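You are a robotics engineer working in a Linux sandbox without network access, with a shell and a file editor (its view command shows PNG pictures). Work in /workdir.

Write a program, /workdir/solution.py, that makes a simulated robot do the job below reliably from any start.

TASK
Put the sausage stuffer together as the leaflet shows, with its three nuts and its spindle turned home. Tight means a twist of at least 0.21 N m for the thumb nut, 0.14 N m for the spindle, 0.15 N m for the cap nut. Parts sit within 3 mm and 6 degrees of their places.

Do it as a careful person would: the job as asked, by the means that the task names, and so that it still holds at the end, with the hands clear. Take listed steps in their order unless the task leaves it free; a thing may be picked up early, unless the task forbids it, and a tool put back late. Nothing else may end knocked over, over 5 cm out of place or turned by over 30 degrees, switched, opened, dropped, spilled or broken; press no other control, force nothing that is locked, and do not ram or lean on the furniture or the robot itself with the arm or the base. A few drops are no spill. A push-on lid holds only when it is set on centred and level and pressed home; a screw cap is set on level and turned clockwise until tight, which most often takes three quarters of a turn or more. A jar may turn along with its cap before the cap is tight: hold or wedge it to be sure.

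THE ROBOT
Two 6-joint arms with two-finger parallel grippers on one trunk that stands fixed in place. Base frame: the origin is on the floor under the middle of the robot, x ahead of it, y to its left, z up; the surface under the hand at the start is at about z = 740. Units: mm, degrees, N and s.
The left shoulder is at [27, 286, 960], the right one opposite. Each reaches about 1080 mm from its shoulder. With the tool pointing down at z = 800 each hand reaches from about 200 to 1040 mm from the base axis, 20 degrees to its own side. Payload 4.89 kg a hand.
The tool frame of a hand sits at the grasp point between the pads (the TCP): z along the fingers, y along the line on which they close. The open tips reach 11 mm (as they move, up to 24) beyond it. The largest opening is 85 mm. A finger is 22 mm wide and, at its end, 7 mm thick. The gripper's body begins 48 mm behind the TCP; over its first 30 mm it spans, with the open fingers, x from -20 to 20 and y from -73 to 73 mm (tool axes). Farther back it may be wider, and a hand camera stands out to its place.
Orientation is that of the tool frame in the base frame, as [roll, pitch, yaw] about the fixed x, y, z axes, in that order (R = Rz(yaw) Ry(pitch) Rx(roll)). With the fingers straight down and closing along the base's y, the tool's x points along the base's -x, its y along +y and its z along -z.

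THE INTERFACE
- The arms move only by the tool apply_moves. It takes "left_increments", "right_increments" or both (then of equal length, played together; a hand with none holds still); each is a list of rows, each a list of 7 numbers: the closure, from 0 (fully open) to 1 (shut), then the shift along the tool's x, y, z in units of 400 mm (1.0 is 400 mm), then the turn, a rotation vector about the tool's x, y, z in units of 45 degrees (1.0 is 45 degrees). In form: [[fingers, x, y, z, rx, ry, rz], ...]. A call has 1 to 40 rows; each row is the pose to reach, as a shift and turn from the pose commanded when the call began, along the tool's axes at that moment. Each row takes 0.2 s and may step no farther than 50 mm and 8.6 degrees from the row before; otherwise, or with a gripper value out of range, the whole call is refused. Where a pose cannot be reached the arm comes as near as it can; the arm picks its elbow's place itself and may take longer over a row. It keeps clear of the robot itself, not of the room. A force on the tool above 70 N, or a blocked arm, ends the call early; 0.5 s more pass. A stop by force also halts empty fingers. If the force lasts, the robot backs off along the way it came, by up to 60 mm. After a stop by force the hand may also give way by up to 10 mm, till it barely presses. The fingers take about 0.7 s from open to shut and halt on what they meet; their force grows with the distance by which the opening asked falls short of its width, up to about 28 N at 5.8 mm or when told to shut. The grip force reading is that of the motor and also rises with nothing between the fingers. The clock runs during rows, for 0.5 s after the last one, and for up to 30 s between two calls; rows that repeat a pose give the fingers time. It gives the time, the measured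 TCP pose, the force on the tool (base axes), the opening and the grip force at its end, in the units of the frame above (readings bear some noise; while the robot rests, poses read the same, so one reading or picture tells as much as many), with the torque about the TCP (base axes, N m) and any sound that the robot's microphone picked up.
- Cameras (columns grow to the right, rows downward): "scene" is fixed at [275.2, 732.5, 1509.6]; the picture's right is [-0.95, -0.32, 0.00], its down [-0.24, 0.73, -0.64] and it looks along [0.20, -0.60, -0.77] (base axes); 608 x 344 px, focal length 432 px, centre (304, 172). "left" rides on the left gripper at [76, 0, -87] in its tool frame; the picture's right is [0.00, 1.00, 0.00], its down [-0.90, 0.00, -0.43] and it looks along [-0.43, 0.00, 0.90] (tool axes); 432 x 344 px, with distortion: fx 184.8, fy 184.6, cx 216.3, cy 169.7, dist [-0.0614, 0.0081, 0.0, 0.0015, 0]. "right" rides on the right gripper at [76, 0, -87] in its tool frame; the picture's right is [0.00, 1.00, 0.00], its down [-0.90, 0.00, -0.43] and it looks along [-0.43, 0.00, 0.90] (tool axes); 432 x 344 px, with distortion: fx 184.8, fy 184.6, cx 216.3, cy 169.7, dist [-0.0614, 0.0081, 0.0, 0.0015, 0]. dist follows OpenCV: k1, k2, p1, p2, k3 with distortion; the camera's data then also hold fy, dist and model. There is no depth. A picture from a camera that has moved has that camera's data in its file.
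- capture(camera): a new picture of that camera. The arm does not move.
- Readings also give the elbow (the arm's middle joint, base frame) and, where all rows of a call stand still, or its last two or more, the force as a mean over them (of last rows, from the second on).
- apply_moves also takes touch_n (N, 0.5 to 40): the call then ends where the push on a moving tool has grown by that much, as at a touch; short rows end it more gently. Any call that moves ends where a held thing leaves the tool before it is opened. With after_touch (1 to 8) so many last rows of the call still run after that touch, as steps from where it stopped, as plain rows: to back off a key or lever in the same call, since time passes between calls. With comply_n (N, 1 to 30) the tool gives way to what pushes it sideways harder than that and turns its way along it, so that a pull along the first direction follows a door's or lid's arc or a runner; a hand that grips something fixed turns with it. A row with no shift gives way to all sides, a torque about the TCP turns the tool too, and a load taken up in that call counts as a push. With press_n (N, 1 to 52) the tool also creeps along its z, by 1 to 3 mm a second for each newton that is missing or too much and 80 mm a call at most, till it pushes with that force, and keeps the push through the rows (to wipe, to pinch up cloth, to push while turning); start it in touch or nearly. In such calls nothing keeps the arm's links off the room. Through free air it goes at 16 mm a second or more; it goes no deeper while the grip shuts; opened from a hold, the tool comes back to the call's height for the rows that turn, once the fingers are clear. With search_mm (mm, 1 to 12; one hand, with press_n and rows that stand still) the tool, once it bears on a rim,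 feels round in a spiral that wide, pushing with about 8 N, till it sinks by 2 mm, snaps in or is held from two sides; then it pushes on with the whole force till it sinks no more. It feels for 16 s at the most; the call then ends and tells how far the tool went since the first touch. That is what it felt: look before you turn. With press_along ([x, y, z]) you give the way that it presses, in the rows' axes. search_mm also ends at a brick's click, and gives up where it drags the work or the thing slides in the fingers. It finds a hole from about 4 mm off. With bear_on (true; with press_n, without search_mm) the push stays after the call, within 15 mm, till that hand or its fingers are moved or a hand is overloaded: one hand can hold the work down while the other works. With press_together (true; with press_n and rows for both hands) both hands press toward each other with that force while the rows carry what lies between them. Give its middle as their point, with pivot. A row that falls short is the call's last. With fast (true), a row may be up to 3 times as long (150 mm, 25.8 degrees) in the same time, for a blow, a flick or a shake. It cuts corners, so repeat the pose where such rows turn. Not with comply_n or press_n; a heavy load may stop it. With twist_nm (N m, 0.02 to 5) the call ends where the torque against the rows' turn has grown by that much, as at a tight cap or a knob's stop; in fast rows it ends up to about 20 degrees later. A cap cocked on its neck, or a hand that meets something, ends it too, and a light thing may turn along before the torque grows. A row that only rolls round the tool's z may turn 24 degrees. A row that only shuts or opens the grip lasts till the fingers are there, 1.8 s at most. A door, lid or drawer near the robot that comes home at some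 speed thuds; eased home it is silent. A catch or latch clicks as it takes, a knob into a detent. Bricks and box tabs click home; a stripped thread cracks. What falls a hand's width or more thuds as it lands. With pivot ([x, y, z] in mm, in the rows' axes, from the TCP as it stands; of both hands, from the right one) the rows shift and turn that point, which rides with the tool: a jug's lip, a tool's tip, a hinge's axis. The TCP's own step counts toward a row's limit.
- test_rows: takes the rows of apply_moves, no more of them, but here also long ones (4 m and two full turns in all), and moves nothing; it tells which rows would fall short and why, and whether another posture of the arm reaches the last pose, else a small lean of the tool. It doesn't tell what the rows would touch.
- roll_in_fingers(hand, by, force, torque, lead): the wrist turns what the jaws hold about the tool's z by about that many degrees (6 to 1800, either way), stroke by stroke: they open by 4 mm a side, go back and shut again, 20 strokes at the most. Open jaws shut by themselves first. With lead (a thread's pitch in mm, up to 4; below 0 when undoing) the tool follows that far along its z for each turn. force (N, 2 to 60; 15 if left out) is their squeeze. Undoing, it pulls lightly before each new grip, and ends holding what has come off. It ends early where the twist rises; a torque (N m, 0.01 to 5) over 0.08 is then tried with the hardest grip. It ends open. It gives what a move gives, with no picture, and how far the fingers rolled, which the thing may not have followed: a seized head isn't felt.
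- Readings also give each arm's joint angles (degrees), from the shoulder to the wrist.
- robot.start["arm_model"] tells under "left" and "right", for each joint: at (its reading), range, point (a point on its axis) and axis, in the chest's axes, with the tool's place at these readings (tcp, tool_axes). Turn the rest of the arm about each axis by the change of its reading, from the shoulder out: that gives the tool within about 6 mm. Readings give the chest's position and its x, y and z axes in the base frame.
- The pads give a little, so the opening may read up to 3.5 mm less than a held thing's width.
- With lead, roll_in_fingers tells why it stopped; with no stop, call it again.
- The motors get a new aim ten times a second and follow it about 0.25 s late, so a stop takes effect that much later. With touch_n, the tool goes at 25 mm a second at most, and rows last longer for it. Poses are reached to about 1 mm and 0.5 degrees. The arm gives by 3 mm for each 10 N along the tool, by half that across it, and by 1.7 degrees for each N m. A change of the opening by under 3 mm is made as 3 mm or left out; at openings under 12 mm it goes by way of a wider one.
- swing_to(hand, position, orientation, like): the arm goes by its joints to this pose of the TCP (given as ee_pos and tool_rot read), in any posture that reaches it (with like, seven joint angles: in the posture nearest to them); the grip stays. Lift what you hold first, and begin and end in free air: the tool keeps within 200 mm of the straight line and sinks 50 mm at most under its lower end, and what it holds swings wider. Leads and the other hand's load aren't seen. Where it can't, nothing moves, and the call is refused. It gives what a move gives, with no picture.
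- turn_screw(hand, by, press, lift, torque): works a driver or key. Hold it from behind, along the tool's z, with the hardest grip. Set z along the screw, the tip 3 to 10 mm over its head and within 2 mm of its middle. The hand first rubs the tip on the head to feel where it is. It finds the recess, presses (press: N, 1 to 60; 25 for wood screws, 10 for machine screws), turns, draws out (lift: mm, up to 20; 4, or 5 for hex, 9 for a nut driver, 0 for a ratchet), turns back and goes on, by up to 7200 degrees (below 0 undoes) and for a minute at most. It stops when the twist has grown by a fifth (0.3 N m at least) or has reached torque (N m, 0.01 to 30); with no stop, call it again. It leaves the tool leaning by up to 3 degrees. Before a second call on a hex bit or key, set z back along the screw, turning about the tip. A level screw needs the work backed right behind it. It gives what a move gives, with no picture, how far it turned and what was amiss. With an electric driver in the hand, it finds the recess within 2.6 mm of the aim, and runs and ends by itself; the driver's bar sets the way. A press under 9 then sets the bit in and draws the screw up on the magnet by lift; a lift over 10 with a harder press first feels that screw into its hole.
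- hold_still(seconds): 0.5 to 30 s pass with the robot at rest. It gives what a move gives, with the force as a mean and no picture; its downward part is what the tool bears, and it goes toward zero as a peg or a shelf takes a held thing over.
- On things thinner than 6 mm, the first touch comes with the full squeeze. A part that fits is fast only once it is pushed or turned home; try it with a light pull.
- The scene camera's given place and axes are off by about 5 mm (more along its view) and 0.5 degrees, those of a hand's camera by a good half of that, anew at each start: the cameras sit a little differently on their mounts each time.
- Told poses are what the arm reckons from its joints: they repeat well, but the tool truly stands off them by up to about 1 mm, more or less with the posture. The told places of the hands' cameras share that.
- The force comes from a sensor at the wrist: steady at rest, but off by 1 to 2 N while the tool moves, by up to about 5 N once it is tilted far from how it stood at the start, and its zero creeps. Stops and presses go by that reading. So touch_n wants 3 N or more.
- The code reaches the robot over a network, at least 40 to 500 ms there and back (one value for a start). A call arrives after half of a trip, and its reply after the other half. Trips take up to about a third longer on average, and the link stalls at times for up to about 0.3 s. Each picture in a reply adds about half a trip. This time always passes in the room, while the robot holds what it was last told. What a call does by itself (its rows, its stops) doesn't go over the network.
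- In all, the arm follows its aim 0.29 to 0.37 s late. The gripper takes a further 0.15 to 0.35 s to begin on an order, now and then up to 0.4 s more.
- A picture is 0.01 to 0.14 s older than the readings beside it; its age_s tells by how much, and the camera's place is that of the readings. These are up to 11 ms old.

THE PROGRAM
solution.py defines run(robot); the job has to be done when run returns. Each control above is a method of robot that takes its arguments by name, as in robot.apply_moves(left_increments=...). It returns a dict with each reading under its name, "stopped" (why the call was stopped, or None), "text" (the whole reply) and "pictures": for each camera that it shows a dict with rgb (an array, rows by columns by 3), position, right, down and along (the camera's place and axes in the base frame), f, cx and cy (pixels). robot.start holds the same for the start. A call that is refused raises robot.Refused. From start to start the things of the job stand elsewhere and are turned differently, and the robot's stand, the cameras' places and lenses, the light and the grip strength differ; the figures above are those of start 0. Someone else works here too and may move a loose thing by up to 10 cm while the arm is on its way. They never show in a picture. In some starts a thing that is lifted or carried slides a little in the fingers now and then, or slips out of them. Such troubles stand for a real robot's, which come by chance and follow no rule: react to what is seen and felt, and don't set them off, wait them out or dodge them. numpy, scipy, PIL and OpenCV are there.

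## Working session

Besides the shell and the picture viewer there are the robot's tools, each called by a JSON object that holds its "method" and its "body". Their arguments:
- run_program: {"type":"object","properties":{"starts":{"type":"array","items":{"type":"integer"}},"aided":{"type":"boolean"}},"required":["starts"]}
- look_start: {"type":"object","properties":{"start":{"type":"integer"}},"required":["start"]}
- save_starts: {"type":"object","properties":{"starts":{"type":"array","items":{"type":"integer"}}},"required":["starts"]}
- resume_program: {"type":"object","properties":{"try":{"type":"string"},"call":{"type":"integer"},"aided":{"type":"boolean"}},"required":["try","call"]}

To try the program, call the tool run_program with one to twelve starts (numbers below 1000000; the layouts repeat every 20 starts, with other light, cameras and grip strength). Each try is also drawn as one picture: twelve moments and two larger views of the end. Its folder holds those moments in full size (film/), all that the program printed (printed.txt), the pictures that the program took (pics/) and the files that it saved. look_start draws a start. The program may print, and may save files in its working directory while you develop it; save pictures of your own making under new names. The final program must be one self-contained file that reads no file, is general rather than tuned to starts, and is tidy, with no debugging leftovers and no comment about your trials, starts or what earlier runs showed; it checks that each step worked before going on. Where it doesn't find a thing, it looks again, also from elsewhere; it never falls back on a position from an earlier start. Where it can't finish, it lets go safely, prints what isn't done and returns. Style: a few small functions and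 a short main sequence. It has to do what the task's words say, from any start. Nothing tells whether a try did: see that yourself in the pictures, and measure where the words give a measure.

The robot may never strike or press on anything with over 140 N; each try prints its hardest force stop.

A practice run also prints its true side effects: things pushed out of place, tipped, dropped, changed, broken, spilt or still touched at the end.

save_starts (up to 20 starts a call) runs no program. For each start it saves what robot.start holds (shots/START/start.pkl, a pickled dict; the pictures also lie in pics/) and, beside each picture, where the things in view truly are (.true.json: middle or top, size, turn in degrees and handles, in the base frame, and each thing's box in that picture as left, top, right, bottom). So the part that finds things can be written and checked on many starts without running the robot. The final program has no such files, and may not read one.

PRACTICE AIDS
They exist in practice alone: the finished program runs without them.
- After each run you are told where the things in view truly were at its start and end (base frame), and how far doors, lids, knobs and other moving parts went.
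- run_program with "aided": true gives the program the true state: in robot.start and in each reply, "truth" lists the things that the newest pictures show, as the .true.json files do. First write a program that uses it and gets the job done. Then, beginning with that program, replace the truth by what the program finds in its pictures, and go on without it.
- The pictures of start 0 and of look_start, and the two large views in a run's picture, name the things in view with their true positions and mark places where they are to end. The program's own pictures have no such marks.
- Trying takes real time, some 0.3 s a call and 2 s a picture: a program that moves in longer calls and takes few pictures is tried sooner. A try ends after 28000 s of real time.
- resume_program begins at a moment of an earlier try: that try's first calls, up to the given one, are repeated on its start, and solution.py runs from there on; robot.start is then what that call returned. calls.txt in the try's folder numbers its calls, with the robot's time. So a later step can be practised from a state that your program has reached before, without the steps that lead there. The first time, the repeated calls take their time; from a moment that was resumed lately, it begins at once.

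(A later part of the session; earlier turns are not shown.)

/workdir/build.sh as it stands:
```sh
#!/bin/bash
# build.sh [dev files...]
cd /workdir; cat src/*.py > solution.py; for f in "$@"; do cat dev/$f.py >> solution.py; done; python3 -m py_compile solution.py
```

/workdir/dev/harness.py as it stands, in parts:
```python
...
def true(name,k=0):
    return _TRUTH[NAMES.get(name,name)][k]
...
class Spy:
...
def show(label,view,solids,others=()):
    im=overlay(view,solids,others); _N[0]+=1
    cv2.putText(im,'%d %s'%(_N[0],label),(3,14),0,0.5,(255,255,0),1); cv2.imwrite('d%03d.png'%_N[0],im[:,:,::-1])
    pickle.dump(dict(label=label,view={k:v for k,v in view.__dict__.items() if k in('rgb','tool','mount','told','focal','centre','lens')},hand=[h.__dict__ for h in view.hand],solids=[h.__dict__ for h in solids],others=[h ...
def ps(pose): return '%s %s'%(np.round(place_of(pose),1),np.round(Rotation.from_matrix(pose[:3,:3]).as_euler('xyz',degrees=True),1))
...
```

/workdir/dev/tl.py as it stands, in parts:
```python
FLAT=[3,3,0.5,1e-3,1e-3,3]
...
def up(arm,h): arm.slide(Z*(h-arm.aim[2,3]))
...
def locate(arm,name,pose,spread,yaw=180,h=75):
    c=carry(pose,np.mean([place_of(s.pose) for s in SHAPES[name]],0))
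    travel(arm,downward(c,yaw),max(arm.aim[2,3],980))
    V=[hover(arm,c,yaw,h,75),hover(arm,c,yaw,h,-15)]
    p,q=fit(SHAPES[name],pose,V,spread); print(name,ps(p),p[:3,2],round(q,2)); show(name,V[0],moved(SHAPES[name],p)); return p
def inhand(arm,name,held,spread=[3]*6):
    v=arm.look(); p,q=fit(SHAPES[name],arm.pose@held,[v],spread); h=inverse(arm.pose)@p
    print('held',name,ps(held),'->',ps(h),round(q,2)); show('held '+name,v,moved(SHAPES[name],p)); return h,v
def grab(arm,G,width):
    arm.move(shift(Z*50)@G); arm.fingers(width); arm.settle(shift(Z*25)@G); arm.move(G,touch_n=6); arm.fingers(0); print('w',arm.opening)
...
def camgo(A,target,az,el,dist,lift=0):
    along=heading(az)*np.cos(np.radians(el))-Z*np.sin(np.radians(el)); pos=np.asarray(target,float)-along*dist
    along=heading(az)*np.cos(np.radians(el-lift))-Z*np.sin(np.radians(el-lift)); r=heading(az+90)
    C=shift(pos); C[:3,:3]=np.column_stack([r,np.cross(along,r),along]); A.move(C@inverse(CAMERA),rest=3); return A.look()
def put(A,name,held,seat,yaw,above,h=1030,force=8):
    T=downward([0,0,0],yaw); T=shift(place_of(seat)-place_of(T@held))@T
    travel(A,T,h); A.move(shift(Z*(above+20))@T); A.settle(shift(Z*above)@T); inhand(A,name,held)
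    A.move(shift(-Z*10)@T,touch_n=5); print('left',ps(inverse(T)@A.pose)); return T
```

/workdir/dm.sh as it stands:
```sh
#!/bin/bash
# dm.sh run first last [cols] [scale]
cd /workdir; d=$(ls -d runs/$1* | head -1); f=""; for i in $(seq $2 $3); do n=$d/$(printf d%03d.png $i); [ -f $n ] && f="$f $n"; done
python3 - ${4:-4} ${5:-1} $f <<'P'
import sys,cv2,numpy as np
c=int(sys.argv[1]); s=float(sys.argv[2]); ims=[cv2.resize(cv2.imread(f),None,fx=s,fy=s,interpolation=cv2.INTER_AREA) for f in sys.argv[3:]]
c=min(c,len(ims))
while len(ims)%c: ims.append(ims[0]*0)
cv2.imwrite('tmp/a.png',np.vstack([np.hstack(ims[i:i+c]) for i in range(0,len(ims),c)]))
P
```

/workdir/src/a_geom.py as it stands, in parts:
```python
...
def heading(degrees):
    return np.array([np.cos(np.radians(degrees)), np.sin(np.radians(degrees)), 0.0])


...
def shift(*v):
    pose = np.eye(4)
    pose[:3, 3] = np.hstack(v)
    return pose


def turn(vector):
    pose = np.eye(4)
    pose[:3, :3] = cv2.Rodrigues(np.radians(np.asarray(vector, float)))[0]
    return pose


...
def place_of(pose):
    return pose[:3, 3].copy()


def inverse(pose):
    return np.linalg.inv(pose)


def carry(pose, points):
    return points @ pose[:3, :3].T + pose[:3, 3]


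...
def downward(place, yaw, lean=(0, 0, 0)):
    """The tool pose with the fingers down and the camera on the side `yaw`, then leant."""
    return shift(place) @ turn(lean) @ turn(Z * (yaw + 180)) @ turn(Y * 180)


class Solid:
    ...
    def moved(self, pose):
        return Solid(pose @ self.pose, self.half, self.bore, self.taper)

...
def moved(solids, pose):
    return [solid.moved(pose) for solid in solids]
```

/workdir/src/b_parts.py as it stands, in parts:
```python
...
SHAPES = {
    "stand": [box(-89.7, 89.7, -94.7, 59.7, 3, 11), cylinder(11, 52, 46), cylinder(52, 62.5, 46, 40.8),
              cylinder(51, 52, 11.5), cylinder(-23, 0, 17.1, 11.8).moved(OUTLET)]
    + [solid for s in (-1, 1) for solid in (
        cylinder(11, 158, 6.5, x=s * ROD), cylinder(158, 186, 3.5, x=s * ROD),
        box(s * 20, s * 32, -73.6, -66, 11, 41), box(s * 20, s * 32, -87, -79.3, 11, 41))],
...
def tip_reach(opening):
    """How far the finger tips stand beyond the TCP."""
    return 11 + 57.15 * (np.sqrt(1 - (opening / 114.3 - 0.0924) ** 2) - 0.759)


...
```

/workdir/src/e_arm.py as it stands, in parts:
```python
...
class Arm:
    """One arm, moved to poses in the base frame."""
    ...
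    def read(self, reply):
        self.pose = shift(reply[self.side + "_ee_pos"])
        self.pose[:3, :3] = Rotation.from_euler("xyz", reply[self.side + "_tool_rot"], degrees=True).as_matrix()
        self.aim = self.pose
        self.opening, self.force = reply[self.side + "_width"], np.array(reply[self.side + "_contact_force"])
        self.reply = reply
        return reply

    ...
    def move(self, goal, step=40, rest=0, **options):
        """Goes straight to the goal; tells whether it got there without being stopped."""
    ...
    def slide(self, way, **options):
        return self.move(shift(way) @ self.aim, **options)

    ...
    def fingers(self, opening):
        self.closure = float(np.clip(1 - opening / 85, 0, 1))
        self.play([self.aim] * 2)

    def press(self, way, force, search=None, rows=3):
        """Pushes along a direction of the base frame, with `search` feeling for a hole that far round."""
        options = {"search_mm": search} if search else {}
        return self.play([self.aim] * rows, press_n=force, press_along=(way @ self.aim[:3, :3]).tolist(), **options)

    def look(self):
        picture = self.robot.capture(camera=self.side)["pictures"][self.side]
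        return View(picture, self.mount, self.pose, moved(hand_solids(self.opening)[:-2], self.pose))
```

View /workdir/tmp/a.png

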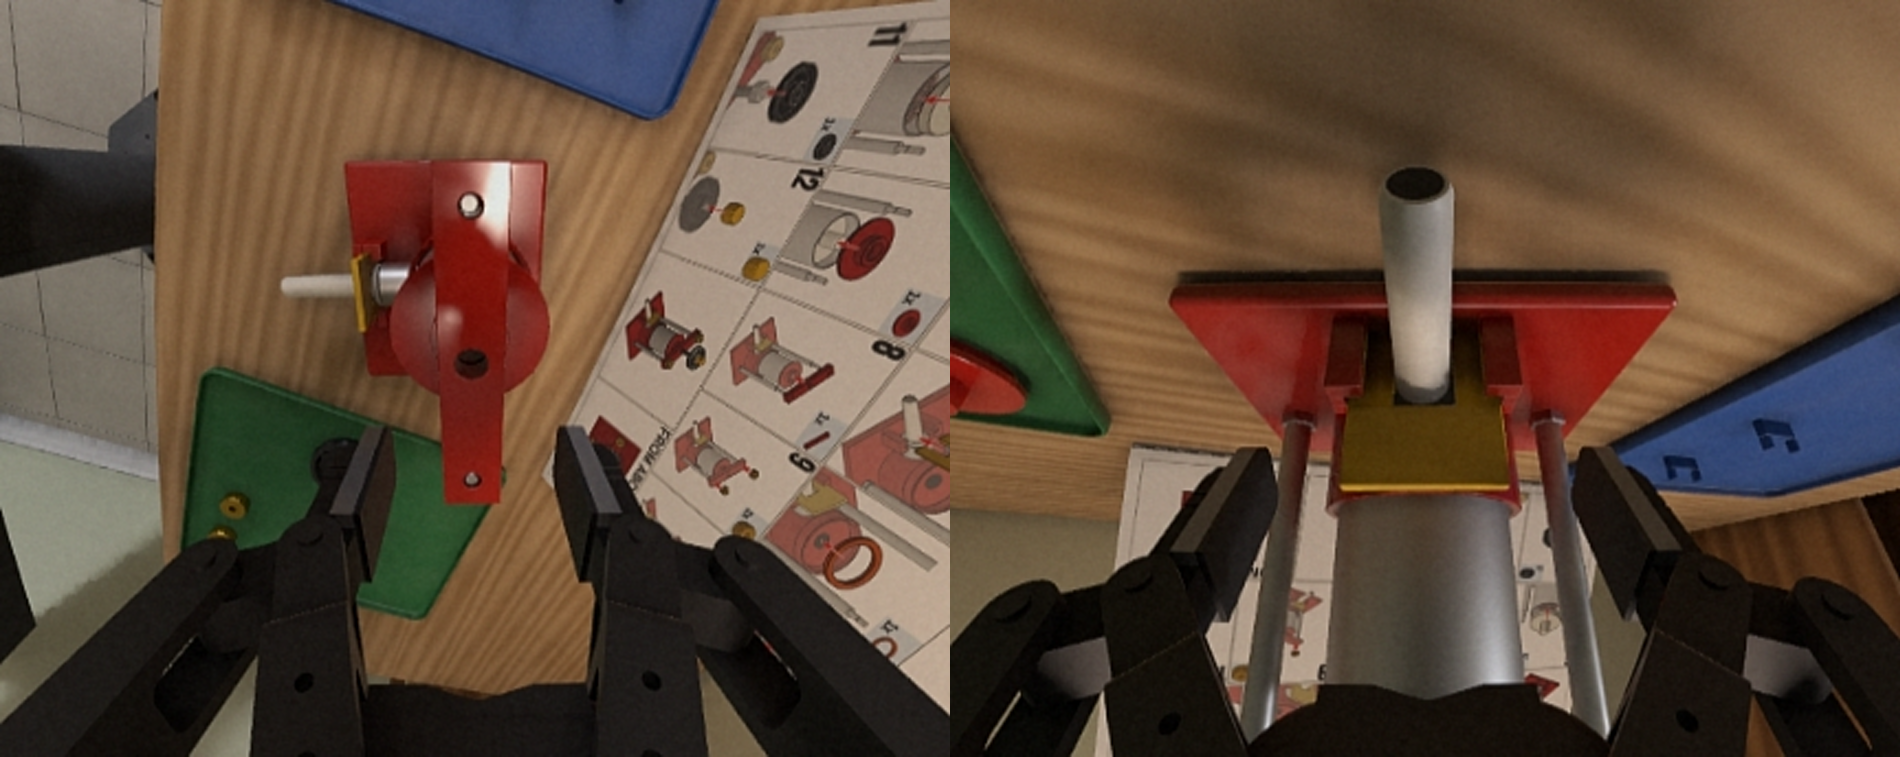

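View /workdir/runs/010_start19/film.png

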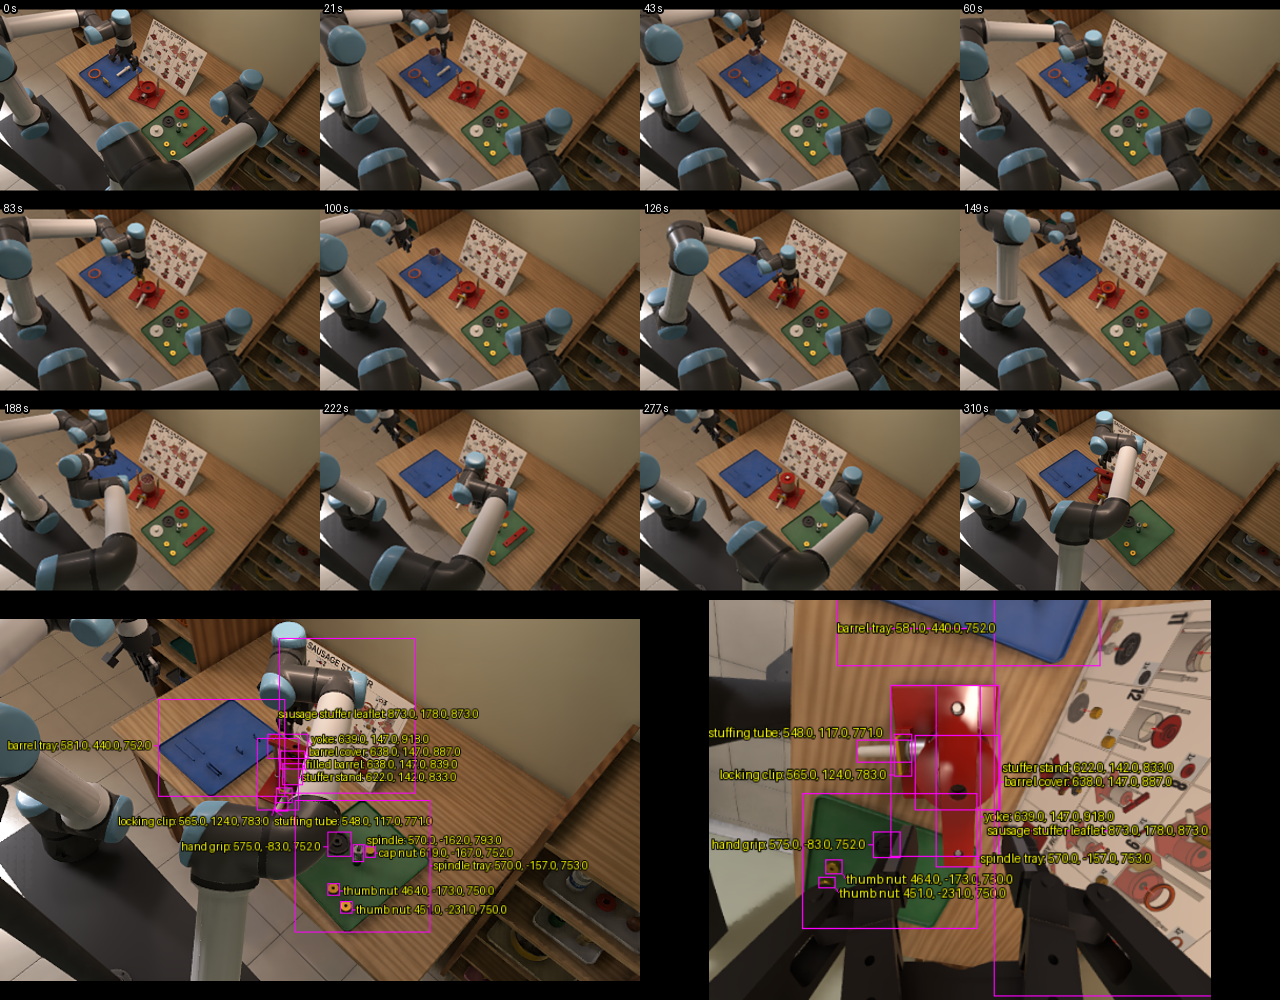

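```bash
cd /workdir && python3 - <<'P'
import cv2,numpy as np
ims=[cv2.resize(cv2.imread('/workdir/runs/005_start19/%s.png'%n),None,fx=2.1,fy=2.1,interpolation=cv2.INTER_CUBIC) for n in ('stand_front','stand_out_25','stand_out_55','stand_out_side')]
cv2.imwrite('/workdir/tmp/a.png',np.vstack([np.hstack(ims[:2]),np.hstack(ims[2:])]))
P
ls runs/003* runs/004* runs/007*
```

```text
runs/003_start1:
calls.txt
film
film.png
lf0.pkl
lf0.png
pics
printed.txt
solution.py

runs/004_start1:
calls.txt
film
film.png
lf0.pkl
lf0.png
lf1.pkl
lf1.png
lf2.pkl
lf2.png
lf3.pkl
lf3.png
lf4.pkl
lf4.png
lf5.pkl
lf5.png
lf6.pkl
lf6.png
lf7.pkl
lf7.png
lf8.pkl
lf8.png
pics
printed.txt
solution.py

runs/007_start19:
calls.txt
film
film.png
l_o0.pkl
l_o0.png
l_o1.pkl
l_o1.png
l_o2.pkl
l_o2.png
l_o3.pkl
l_o3.png
l_o4.pkl
l_o4.png
l_o5.pkl
l_o5.png
l_v0.pkl
l_v0.png
l_v1.pkl
l_v1.png
l_v2.pkl
l_v2.png
l_v3.pkl
l_v3.png
l_v4.pkl
l_v4.png
l_w0.pkl
l_w0.png
l_w20.pkl
l_w20.png
l_w40.pkl
l_w40.png
l_w60.pkl
l_w60.png
pics
printed.txt
r_o0.pkl
r_o0.png
r_o1.pkl
r_o1.png
r_o2.pkl
r_o2.png
r_o3.pkl
r_o3.png
r_o4.pkl
r_o4.png
r_o5.pkl
r_o5.png
r_v0.pkl
r_v0.png
r_v1.pkl
r_v1.png
r_v2.pkl
r_v2.png
r_v3.pkl
r_v3.png
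r_v4.pkl
r_v4.png
r_w0.pkl
r_w0.png
r_w20.pkl
r_w20.png
r_w40.pkl
r_w40.png
r_w60.pkl
r_w60.png
solution.py
```

View /workdir/tmp/a.png

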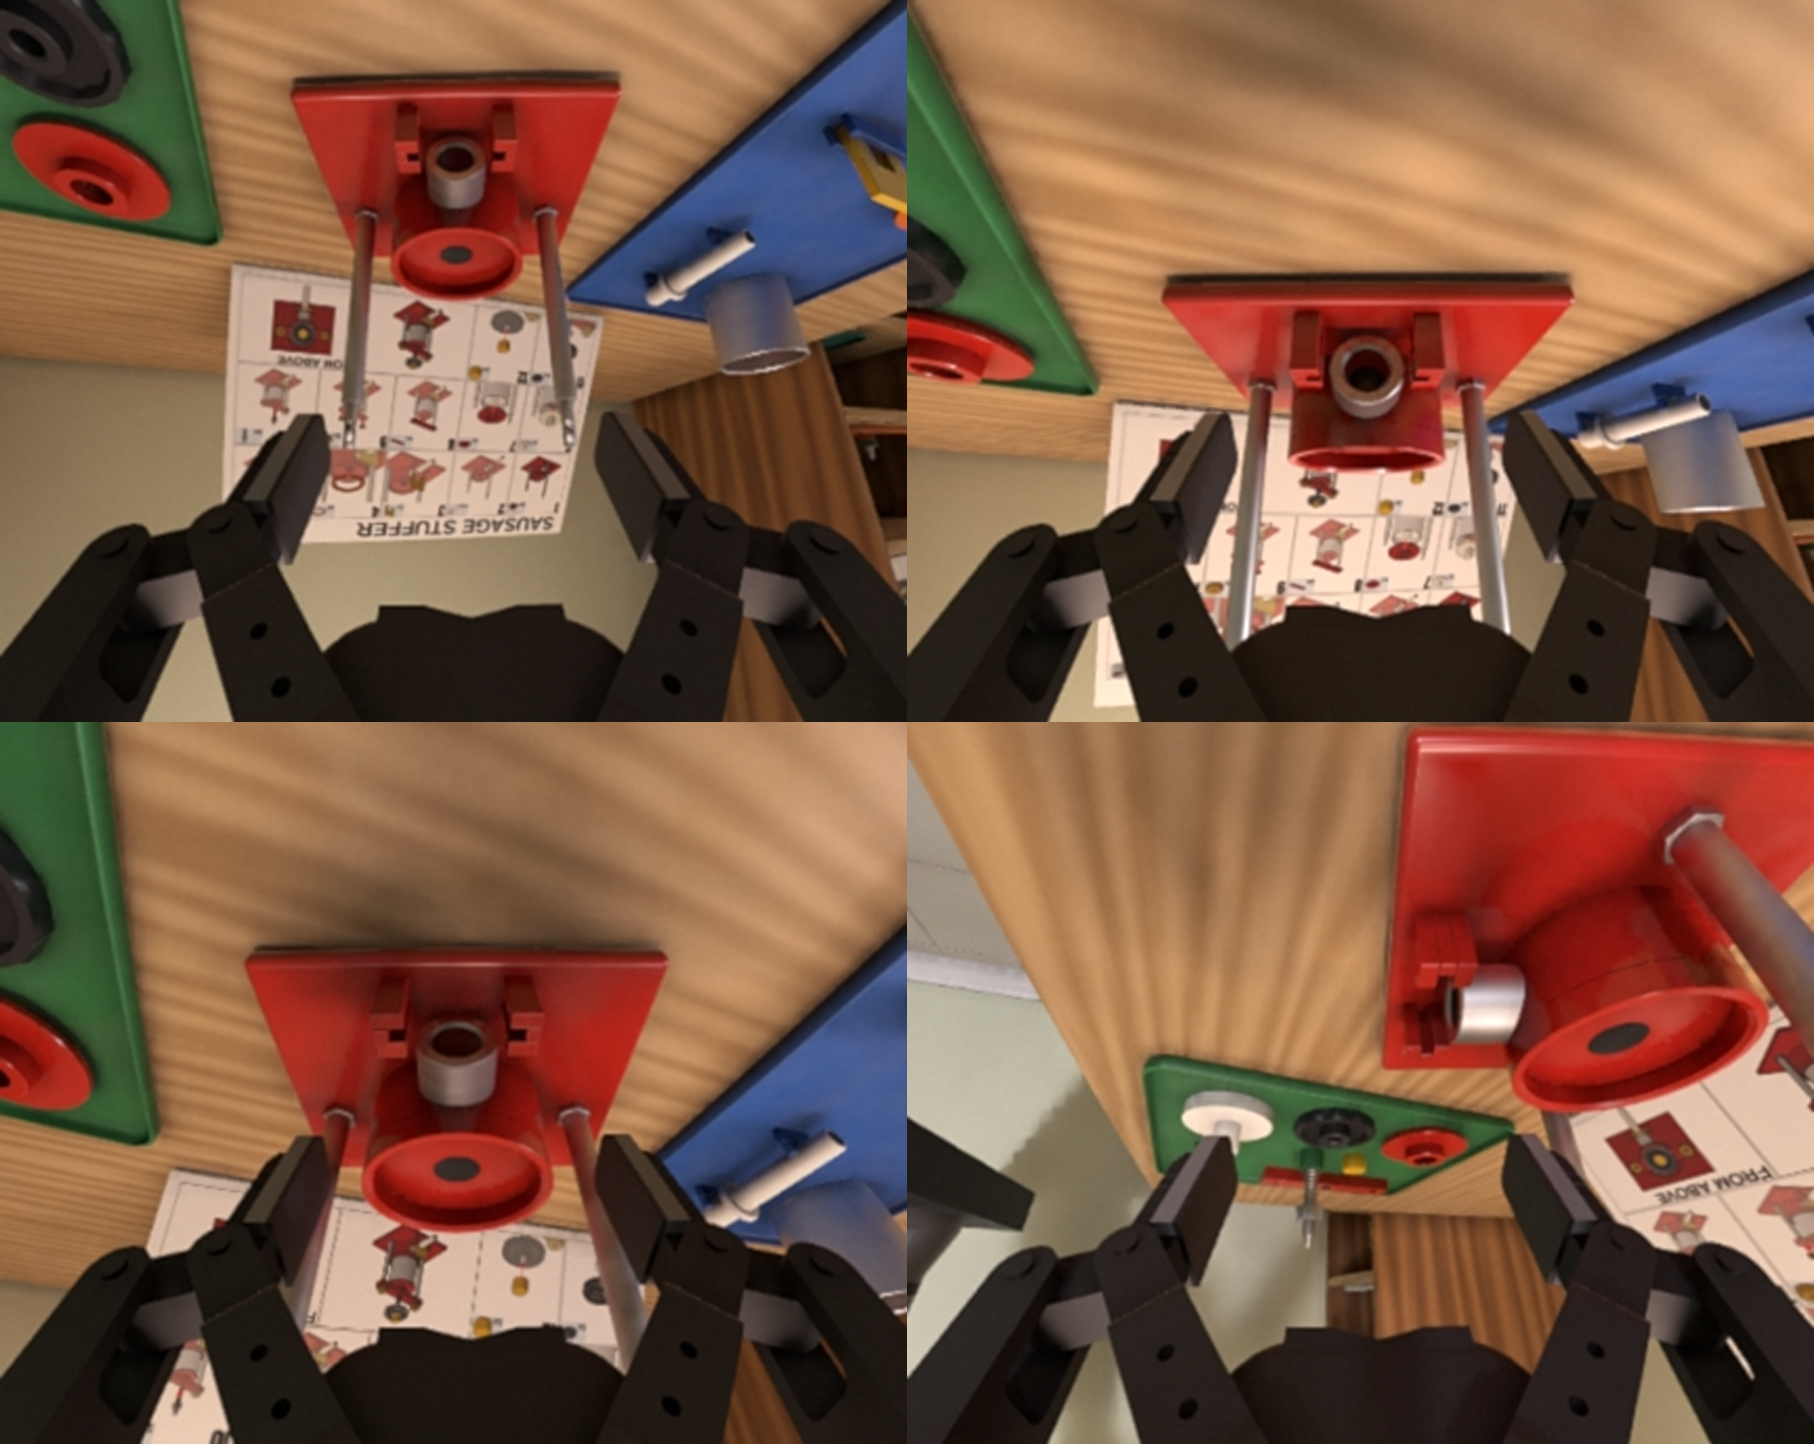

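```bash
cd /workdir && cat > dev/t3.py <<'E'
def run(robot):
    robot=Spy(robot)
    L=Arm(robot,'left'); R=Arm(robot,'right'); R.mount[:]=[-0.18,-0.9,6.37,0.2,0.35,0.16]
    stand=shift(637.3,147.1,740)@turn(Z*-71.9); sy=-71.9; S=moved(SHAPES['stand'],stand)
    R.fingers(85); up(R,1020)
    c=carry(stand,np.array([66,0,172]))
    R.move(downward([*(c-heading(sy+90)*60)[:2],1020],sy-90))
    for el,lift in ((15,0),(40,0)):
        v=camgo(R,c,sy+90,el,135,lift); show('rod',v,S[5:7]+S[9:11]); show('rod',v,S[10:11])
    R.move(downward([*(c-heading(sy+90)*60)[:2],1020],sy-90))
    P=lambda *a: shift(*a)
    yoke=locate(R,'yoke',P(607,-252,744)@turn(Z*-5),FLAT,h=100)
    grab(R,yoke@downward([0,0,3+tip_reach(30)],180),48); held=inverse(R.pose)@yoke; R.slide(Z*100,rest=2); print(R.force); held,v=inhand(R,'yoke',held,[1,1,.01,.01,.01,1])
    print('CALL',robot.n)
    T=put(R,'yoke',held,stand@shift(0,0,158),sy+180,33)
    print('CALL',robot.n)
    if np.linalg.norm(place_of(inverse(T)@R.pose))>5: R.press(-Z,8,3); print('left',ps(inverse(T)@R.pose))
    R.press(-Z,10); print('left',ps(inverse(T)@R.pose))
    R.fingers(48); R.slide(Z*80,rest=2); show('after',R.look(),moved(SHAPES['yoke'],stand@shift(0,0,true('yoke')['foot_top_z'][0]-740))); print(true('yoke')); print('CALL',robot.n)
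E
./build.sh harness tl t3; sed -n 180,190p runs/010_start19/calls.txt
```

```text
180 263.5 s apply_moves
181 264.8 s apply_moves
182 264.8 s capture
183 266.6 s apply_moves
184 267.9 s apply_moves
185 270.2 s apply_moves
186 271.9 s apply_moves
187 271.9 s capture
188 273.7 s apply_moves
189 274.6 s apply_moves
190 277.5 s apply_moves
```

{"method": "resume_program", "body": {"try": "010_start19", "call": 187, "aided": true}}

```text
start 19: the program ran to its end; ended at 320 s after 35 calls; force stops 0; side effects: none; picture: runs/011_start19/film.png
truly, at the start (base frame, mm): stuffer stand middle [622.0, 142.0, 833.0], turned -72.0 degrees; sealing ring middle [495.0, 499.0, 754.0], turned -90.0 degrees; filled barrel middle [672.0, 496.0, 786.0], turned -125.0 degrees; piston middle [482.0, -79.0, 763.0], turned -95.0 degrees; barrel cover middle [671.0, -97.0, 755.0], turned -95.0 degrees; yoke middle [607.0, -252.0, 752.0], turned -5.0 degrees; hand grip middle [575.0, -83.0, 752.0], turned -95.0 degrees; stuffing tube middle [635.0, 376.0, 764.0], turned -90.0 degrees; locking clip middle [496.0, 374.0, 773.0], turned -90.0 degrees; thumb nut middle [464.0, -173.0, 750.0], turned -95.0 degrees; thumb nut middle [451.0, -231.0, 750.0], turned -143.0 degrees; spindle middle [570.0, -162.0, 793.0], turned -95.0 degrees; cap nut middle [619.0, -167.0, 752.0], turned -6.0 degrees; salt shaker middle [850.0, -620.0, 898.0], turned -90.0 degrees; spindle tray middle [570.0, -157.0, 753.0], turned -95.0 degrees; sausage stuffer leaflet middle [873.0, 178.0, 873.0], turned -90.0 degrees
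truly, at the end (base frame, mm): stuffer stand middle [622.0, 142.0, 833.0], turned -72.0 degrees; filled barrel middle [638.0, 147.0, 839.0], turned -148.0 degrees; piston middle [638.0, 148.0, 871.0], turned -77.0 degrees; barrel cover middle [638.0, 147.0, 887.0], turned -77.0 degrees; yoke middle [638.0, 147.0, 906.0], turned -72.0 degrees; hand grip middle [575.0, -83.0, 752.0], turned -95.0 degrees; stuffing tube middle [548.0, 117.0, 771.0], turned -71.0 degrees; locking clip middle [565.0, 124.0, 783.0], turned -72.0 degrees; thumb nut middle [464.0, -173.0, 750.0], turned -95.0 degrees; thumb nut middle [451.0, -231.0, 750.0], turned -143.0 degrees; spindle middle [570.0, -162.0, 793.0], turned -95.0 degrees; cap nut middle [619.0, -167.0, 752.0], turned -6.0 degrees; sausage stuffer leaflet middle [873.0, 178.0, 873.0], turned -90.0 degrees; barrel tray middle [581.0, 440.0, 752.0], turned -90.0 degrees; spindle tray middle [570.0, -157.0, 753.0], turned -95.0 degrees
yoke [ 606.2 -252.1  743.7] [ 0.   0.  -5.1] [0. 0. 1.] 0.87
  #20 apply_moves right {'touch_n': 6} p=[606.7, -252.6, 770.3] f=[-0.3, -0.3, 0.5] t=[0.02, -0.03, 0.01] w=47.9 :: 
w 30.0
[-0.2  0.1 -1.5]
held yoke [ 0.5  0.4 26.6] [ 179.9   -0.1 -180. ] -> [ 0.5  0.2 26.6] [179.9  -0.1 179.8] 0.81
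CALL 23
held yoke [ 0.5  0.2 26.6] [179.9  -0.1 179.8] -> [ 0.1  0.1 26.8] [179.6  -0.1 179.9] 0.69
  #31 apply_moves right {'touch_n': 5} p=[637.8, 146.8, 924.5] f=[0.1, -0.1, 1.3] t=[0.1, 0.09, 0.03] w=30.0 :: stopped in row 2 (right hand): the force on the tool changed by as much as was asked; the commanded pose now lies on the row's line, as far along as the tool got
left [0.1 0.6 0.1] [-0.4 -0.2 -0.1]
CALL 31
  #32 apply_moves right {'press_n': 10, 'press_along': [0.0, -0.01, 1.0]} p=[637.8, 146.8, 924.5] f=[-0.8, -0.7, 8.2] t=[-0.04, 0.1, 0.03] w=30.0 :: 
left [0.1 0.6 0.1] [-0.4 -0.2 -0.1]
{'name': 'yoke', 'centre': [638.0, 147.0, 906.0], 'size': [164.0, 30.0, 16.0], 'yaw': -72.0, 'tilt': 0, 'foot_top_z': [898.0, 914.0]}
CALL 35
```

```bash
cd /workdir && ./dm.sh 011 1 8 4 1
```

```text
(no output)
```

View /workdir/tmp/a.png

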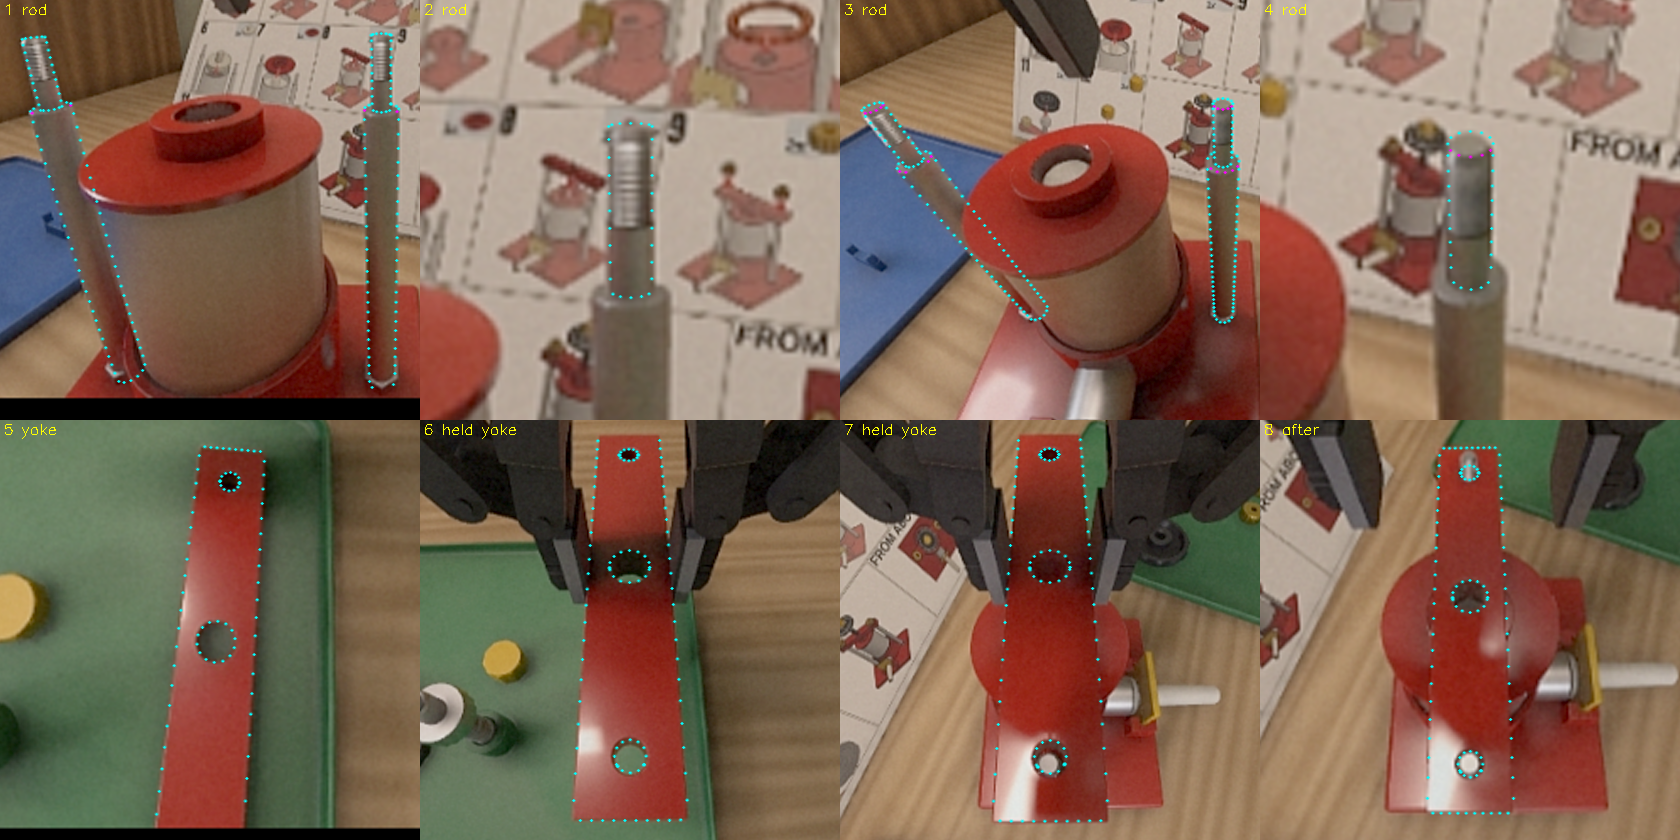

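```bash
cd /workdir && cat > dev/t4.py <<'E'
def roll(A,**kw):
    r=A.read(A.robot.roll_in_fingers(hand=A.side,**kw)); print('   t',r['time_s'],ps(A.pose),[ (t['centre'],t['yaw'],t['tilt'],t['foot_top_z']) for t in _TRUTH['thumb nut']],r['stopped'], r["left joints allow a turn about the tool's z of"] if 0 else ''); return r
def run(robot):
    robot=Spy(robot)
    L=Arm(robot,'left'); R=Arm(robot,'right'); R.mount[:]=[-0.18,-0.9,6.37,0.2,0.35,0.16]
    stand=shift(637.3,147.1,740)@turn(Z*-71.9); sy=-71.9; S=moved(SHAPES['stand'],stand)
    R.fingers(85); up(R,1020)
    P=lambda *a: shift(*a)
    nut=locate(R,'thumb nut',P(464,-173,744),FLAT,h=60)
    grab(R,downward(place_of(nut)+Z*(3+tip_reach(29)),180),46); held=inverse(R.pose)@nut; R.slide(Z*60,rest=2); print(R.force); held,v=inhand(R,'thumb nut',held,[1,1,.01,.01,.01,.01])
    print('CALL',robot.n)
    T=put(R,'thumb nut',held,stand@shift(66,0,174),180,17)
    print('CALL',robot.n)
    R.press(-Z,6,3); print('left',ps(inverse(T)@R.pose))
    inhand(R,'thumb nut',held); print(_TRUTH['thumb nut'])
    print('CALL',robot.n)
    r=roll(R,by=720,lead=1.25,torque=0.3); print(r['text']); print(r.keys()); print('left',ps(inverse(T)@R.pose))
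    inhand(R,'thumb nut',held); print(_TRUTH['thumb nut'])
    print('CALL',robot.n)
E
./build.sh harness tl t4
```

```text
(no output)
```

{"method": "resume_program", "body": {"try": "011_start19", "call": 222, "aided": true}}

```text
start 19: the program ran to its end; ended at 421 s after 27 calls; force stops 0; side effects: none; picture: runs/012_start19/film.png
truly, at the start (base frame, mm): stuffer stand middle [622.0, 142.0, 833.0], turned -72.0 degrees; sealing ring middle [495.0, 499.0, 754.0], turned -90.0 degrees; filled barrel middle [672.0, 496.0, 786.0], turned -125.0 degrees; piston middle [482.0, -79.0, 763.0], turned -95.0 degrees; barrel cover middle [671.0, -97.0, 755.0], turned -95.0 degrees; yoke middle [607.0, -252.0, 752.0], turned -5.0 degrees; hand grip middle [575.0, -83.0, 752.0], turned -95.0 degrees; stuffing tube middle [635.0, 376.0, 764.0], turned -90.0 degrees; locking clip middle [496.0, 374.0, 773.0], turned -90.0 degrees; thumb nut middle [464.0, -173.0, 750.0], turned -95.0 degrees; thumb nut middle [451.0, -231.0, 750.0], turned -143.0 degrees; spindle middle [570.0, -162.0, 793.0], turned -95.0 degrees; cap nut middle [619.0, -167.0, 752.0], turned -6.0 degrees; salt shaker middle [850.0, -620.0, 898.0], turned -90.0 degrees; spindle tray middle [570.0, -157.0, 753.0], turned -95.0 degrees; sausage stuffer leaflet middle [873.0, 178.0, 873.0], turned -90.0 degrees
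truly, at the end (base frame, mm): stuffer stand middle [622.0, 142.0, 833.0], turned -72.0 degrees; filled barrel middle [638.0, 147.0, 839.0], turned -148.0 degrees; barrel cover middle [638.0, 147.0, 887.0], turned -77.0 degrees; yoke middle [638.0, 147.0, 906.0], turned -72.0 degrees; hand grip middle [575.0, -83.0, 752.0], turned -95.0 degrees; stuffing tube middle [548.0, 117.0, 771.0], turned -71.0 degrees; locking clip middle [565.0, 123.0, 783.0], turned -72.0 degrees; thumb nut middle [659.0, 84.0, 926.0], turned -98.0 degrees; thumb nut middle [451.0, -231.0, 750.0], turned -143.0 degrees; spindle middle [570.0, -162.0, 793.0], turned -95.0 degrees; cap nut middle [619.0, -167.0, 752.0], turned -6.0 degrees; sausage stuffer leaflet middle [873.0, 178.0, 873.0], turned -90.0 degrees; spindle tray middle [570.0, -157.0, 753.0], turned -95.0 degrees; barrel tray middle [581.0, 440.0, 752.0], turned -90.0 degrees
irst touch: [0.0, -0.1, -0.8]
left [-0.4 -0.  -6.5] [ 0.  -0.2  1.3]
held thumb nut [-0.2 -0.1 27.4] [179.9   0.1 180. ] -> [-1.2 -0.1 28.5] [-179.5   -1.8  180. ] 0.83
[{'name': 'thumb nut', 'centre': [659.0, 84.0, 928.0], 'size': [30.0, 30.0, 13.0], 'yaw': -98.0, 'tilt': 0, 'foot_top_z': [922.0, 935.0]}, {'name': 'thumb nut', 'centre': [451.0, -231.0, 750.0], 'size': [30.0, 30.0, 13.0], 'yaw': -143.0, 'tilt': 0, 'foot_top_z': [744.0, 757.0]}]
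CALL 25
  #26 roll_in_fingers right {'hand': 'right', 'by': 720, 'lead': 1.25, 'torque': 0.3} p=[658.2, 84.2, 945.6] f=[-0.4, 0.0, 0.5] t=[0.0, -0.04, 0.0] w=44.9 :: fingers rolled: 720.0 | strokes: 6
   t 420.8 [658.2  84.2 945.6] [179.5  -0.6 179. ] [([659.0, 84.0, 926.0], -98.0, 0, [919.0, 932.0]), ([451.0, -231.0, 750.0], -143.0, 0, [744.0, 757.0])] None 
time_s: 420.8
left_ee_pos: [450.2, 500.5, 1079.2]
left_tool_rot: [-179.7, 0.0, 179.6]
left_contact_force: [-0.1, 0.0, 1.4]
left_mean force: [-0.06, -0.1, 1.06]
left_wrist_torque: [-0.01, -0.02, -0.01]
left_width: 19.5
left_finger_force: 0.0
left_joint angles: [-31.5, -15.5, 0.0, 112.5, 96.8, 89.8, -31.9]
left_elbow: [-32.9, 354.9, 1370.1]
right_ee_pos: [658.2, 84.2, 945.6]
right_tool_rot: [179.5, -0.6, 179.0]
right_contact_force: [-0.4, 0.0, 0.5]
right_mean force: [-0.34, -0.02, 0.47]
right_wrist_torque: [0.0, -0.04, 0.0]
right_width: 44.9
right_finger_force: 0.0
right_joint angles: [30.0, 42.7, 0.0, 59.7, 102.2, 89.3, 31.0]
right_elbow: [305.9, -269.9, 1272.0]
chest position: [0.1, -0.1, 960.0]
chest axes: [[1.0, 0.0, 0.0], [0.0, 1.0, 0.0], [0.0, 0.0, 1.0]]
fingers rolled: 720.0
strokes: 6
dict_keys(['stopped', 'text', 'time_s', 'left_ee_pos', 'left_tool_rot', 'left_contact_force', 'left_mean force', 'left_wrist_torque', 'left_width', 'left_finger_force', 'left_joint angles', 'left_elbow', 'right_ee_pos', 'right_tool_rot', 'right_contact_force', 'right_mean force', 'right_wrist_torque', 'right_width', 'right_finger_force', 'right_joint angles', 'right_elbow', 'chest position', 'chest axes', 'fingers rolled', 'strokes', 'truth', 'pictures'])
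left [-0.6 -0.2 -4.2] [-0.5  0.6  1. ]
held thumb nut [-0.2 -0.1 27.4] [179.9   0.1 180. ] -> [-1.1 -0.2 28.6] [ 178.6   -1.2 -180. ] 0.84
[{'name': 'thumb nut', 'centre': [659.0, 84.0, 926.0], 'size': [30.0, 30.0, 13.0], 'yaw': -98.0, 'tilt': 0, 'foot_top_z': [919.0, 932.0]}, {'name': 'thumb nut', 'centre': [451.0, -231.0, 750.0], 'size': [30.0, 30.0, 13.0], 'yaw': -143.0, 'tilt': 0, 'foot_top_z': [744.0, 757.0]}]
CALL 27
```

```bash
cd /workdir && head -c 2500 runs/012_start19/printed.txt; tail -8 runs/012_start19/calls.txt; ./dm.sh 012 1 8 5 .9
```

```text
thumb nut [ 463.  -172.9  743.8] [0. 0. 0.] [0. 0. 1.] 0.62
  #12 apply_moves right {'touch_n': 6} p=[462.9, -172.9, 771.2] f=[-0.2, 0.1, 1.3] t=[0.01, -0.02, 0.02] w=46.5 :: 
w 30.0
[ 0.2 -0.8  0. ]
held thumb nut [-0.2  0.  27.4] [179.9   0.1 180. ] -> [-0.2 -0.1 27.4] [179.9   0.1 180. ] 0.68
CALL 15
held thumb nut [-0.2 -0.1 27.4] [179.9   0.1 180. ] -> [-1.2 -0.2 29.3] [-179.5   -1.7  180. ] 0.82
  #23 apply_moves right {'touch_n': 5} p=[658.0, 84.5, 948.7] f=[-0.3, 0.5, 1.3] t=[-0.02, -0.03, 0.04] w=29.7 :: stopped in row 1 (right hand): the force on the tool changed by as much as was asked; the commanded pose now lies on the row's line, as far along as the tool got
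left [-0.4  0.1 -7.3] [-0.2  0.  -0.1]
CALL 23
  #24 apply_moves right {'press_n': 6, 'press_along': [-0.0, -0.0, 1.0], 'search_mm': 3} p=[658.0, 84.4, 947.9] f=[8.6, 8.6, 6.2] t=[0.02, -0.12, 0.04] w=29.7 :: the right tool went since the first touch: [0.0, -0.1, -0.8]
left [-0.4 -0.  -6.5] [ 0.  -0.2  1.3]
held thumb nut [-0.2 -0.1 27.4] [179.9   0.1 180. ] -> [-1.2 -0.1 28.5] [-179.5   -1.8  180. ] 0.83
[{'name': 'thumb nut', 'centre': [659.0, 84.0, 928.0], 'size': [30.0, 30.0, 13.0], 'yaw': -98.0, 'tilt': 0, 'foot_top_z': [922.0, 935.0]}, {'name': 'thumb nut', 'centre': [451.0, -231.0, 750.0], 'size': [30.0, 30.0, 13.0], 'yaw': -143.0, 'tilt': 0, 'foot_top_z': [744.0, 757.0]}]
CALL 25
  #26 roll_in_fingers right {'hand': 'right', 'by': 720, 'lead': 1.25, 'torque': 0.3} p=[658.2, 84.2, 945.6] f=[-0.4, 0.0, 0.5] t=[0.0, -0.04, 0.0] w=44.9 :: fingers rolled: 720.0 | strokes: 6
   t 420.8 [658.2  84.2 945.6] [179.5  -0.6 179. ] [([659.0, 84.0, 926.0], -98.0, 0, [919.0, 932.0]), ([451.0, -231.0, 750.0], -143.0, 0, [744.0, 757.0])] None 
time_s: 420.8
left_ee_pos: [450.2, 500.5, 1079.2]
left_tool_rot: [-179.7, 0.0, 179.6]
left_contact_force: [-0.1, 0.0, 1.4]
left_mean force: [-0.06, -0.1, 1.06]
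left_wrist_torque: [-0.01, -0.02, -0.01]
left_width: 19.5
left_finger_force: 0.0
left_joint angles: [-31.5, -15.5, 0.0, 112.5, 96.8, 89.8, -31.9]
left_elbow: [-32.9, 354.9, 1370.1]
right_ee_pos: [658.2, 84.2, 945.6]
right_tool_rot: [179.5, -0.6, 179.0]
right_contact_force: [-0.4, 0.0, 0.5]
right_mean force: [-0.34, -0.02, 0.47]
right_wrist_torque: [0.0, -0.04, 0.0]
right_width: 44.9
right_finger_force: 0.0
right_joint angles: [30.0, 42.7, 0.0, 59.7, 102.2, 89.3, 31.0]
right_elbow: [305.9, -269.9, 1272.0]
chest position: [0.1, -0.1, 960.0]
chest axes: [[1.0, 0.0, 0.0], [0.0, 1.0, 0.0], [0.0, 0.0, 1.0]]242 347.1 s apply_moves
243 348.3 s apply_moves
244 348.4 s capture
245 349.9 s apply_moves
246 367.1 s apply_moves
247 367.2 s capture
248 420.8 s roll_in_fingers
249 420.8 s capture
```

View /workdir/tmp/a.png

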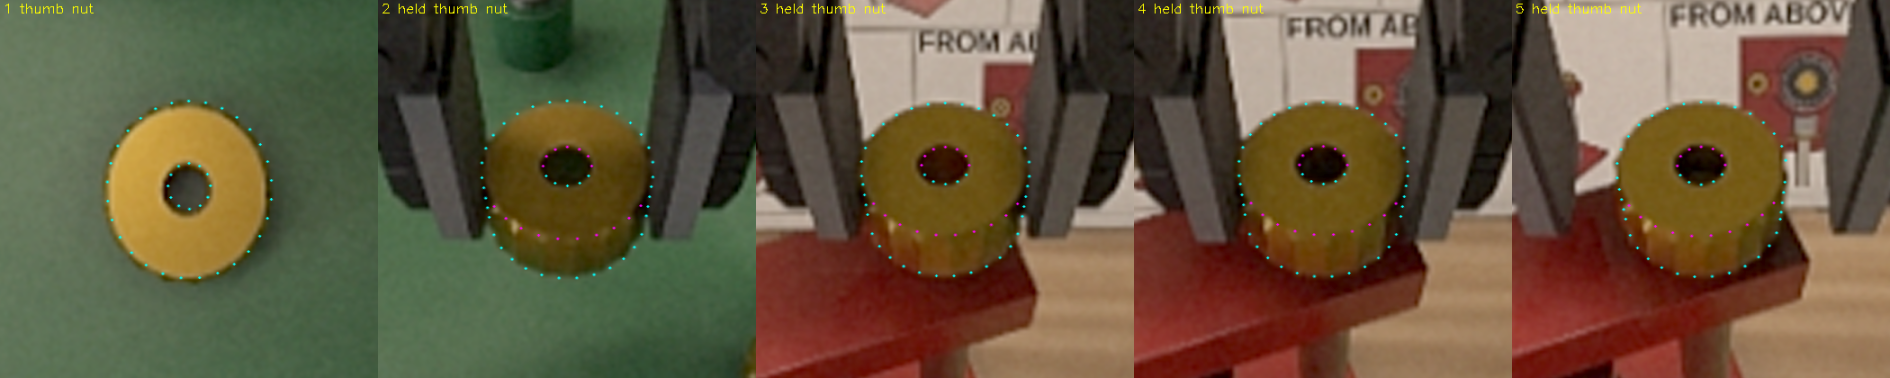

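```bash
cd /workdir && cat >> dev/tl.py <<'E'
def roll(A,name,**kw):
    r=A.read(A.robot.roll_in_fingers(hand=A.side,**kw)); print('   t',r['time_s'],ps(A.pose),[ (t['centre'],t['yaw'],t['tilt'],t['foot_top_z']) for t in _TRUTH[name]],r['stopped'],{k:v for k,v in r.items() if not k.startswith(('left','right','chest','truth','pic','text'))}); return r
def setup19(robot):
    robot=Spy(robot)
    L=Arm(robot,'left'); R=Arm(robot,'right'); R.mount[:]=[-0.18,-0.9,6.37,0.2,0.35,0.16]; L.mount[:]=[-2.58,0.56,-0.14,-0.33,0.11,0.12]
    for A in (L,R): A.closure=float(np.clip(1-A.opening/85,0,1))
    return robot,L,R,shift(637.3,147.1,740)@turn(Z*-71.9),-71.9
E
cat > dev/t4.py <<'E'
def run(robot):
    robot,L,R,stand,sy=setup19(robot)
    r=roll(R,'thumb nut',by=1800,lead=1.25,torque=0.3); R.look(); print(_TRUTH['thumb nut'])
    print('CALL',robot.n)
    R.closure=1-R.opening/85
    R.slide(Z*40)
    R.fingers(85); up(R,1020)
    P=lambda *a: shift(*a)
    nut=locate(R,'thumb nut',P(451,-231,744),FLAT,h=60)
    grab(R,downward(place_of(nut)+Z*(3+tip_reach(29)),180),46); held=inverse(R.pose)@nut; R.slide(Z*60,rest=2); print(R.force); held,v=inhand(R,'thumb nut',held,[1,1,.01,.01,.01,.01])
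    print('CALL',robot.n)
    T=put(R,'thumb nut',held,stand@shift(-66,0,174),180,17)
    print('CALL',robot.n)
    R.press(-Z,4); print('left',ps(inverse(T)@R.pose))
    inhand(R,'thumb nut',held); print(_TRUTH['thumb nut'])
    print('CALL',robot.n)
    for _ in range(2):
        r=roll(R,'thumb nut',by=1800,lead=1.25,torque=0.3); R.look(); print(_TRUTH['thumb nut'])
        print('CALL',robot.n)
E
./build.sh harness tl t4
```

```text
(no output)
```

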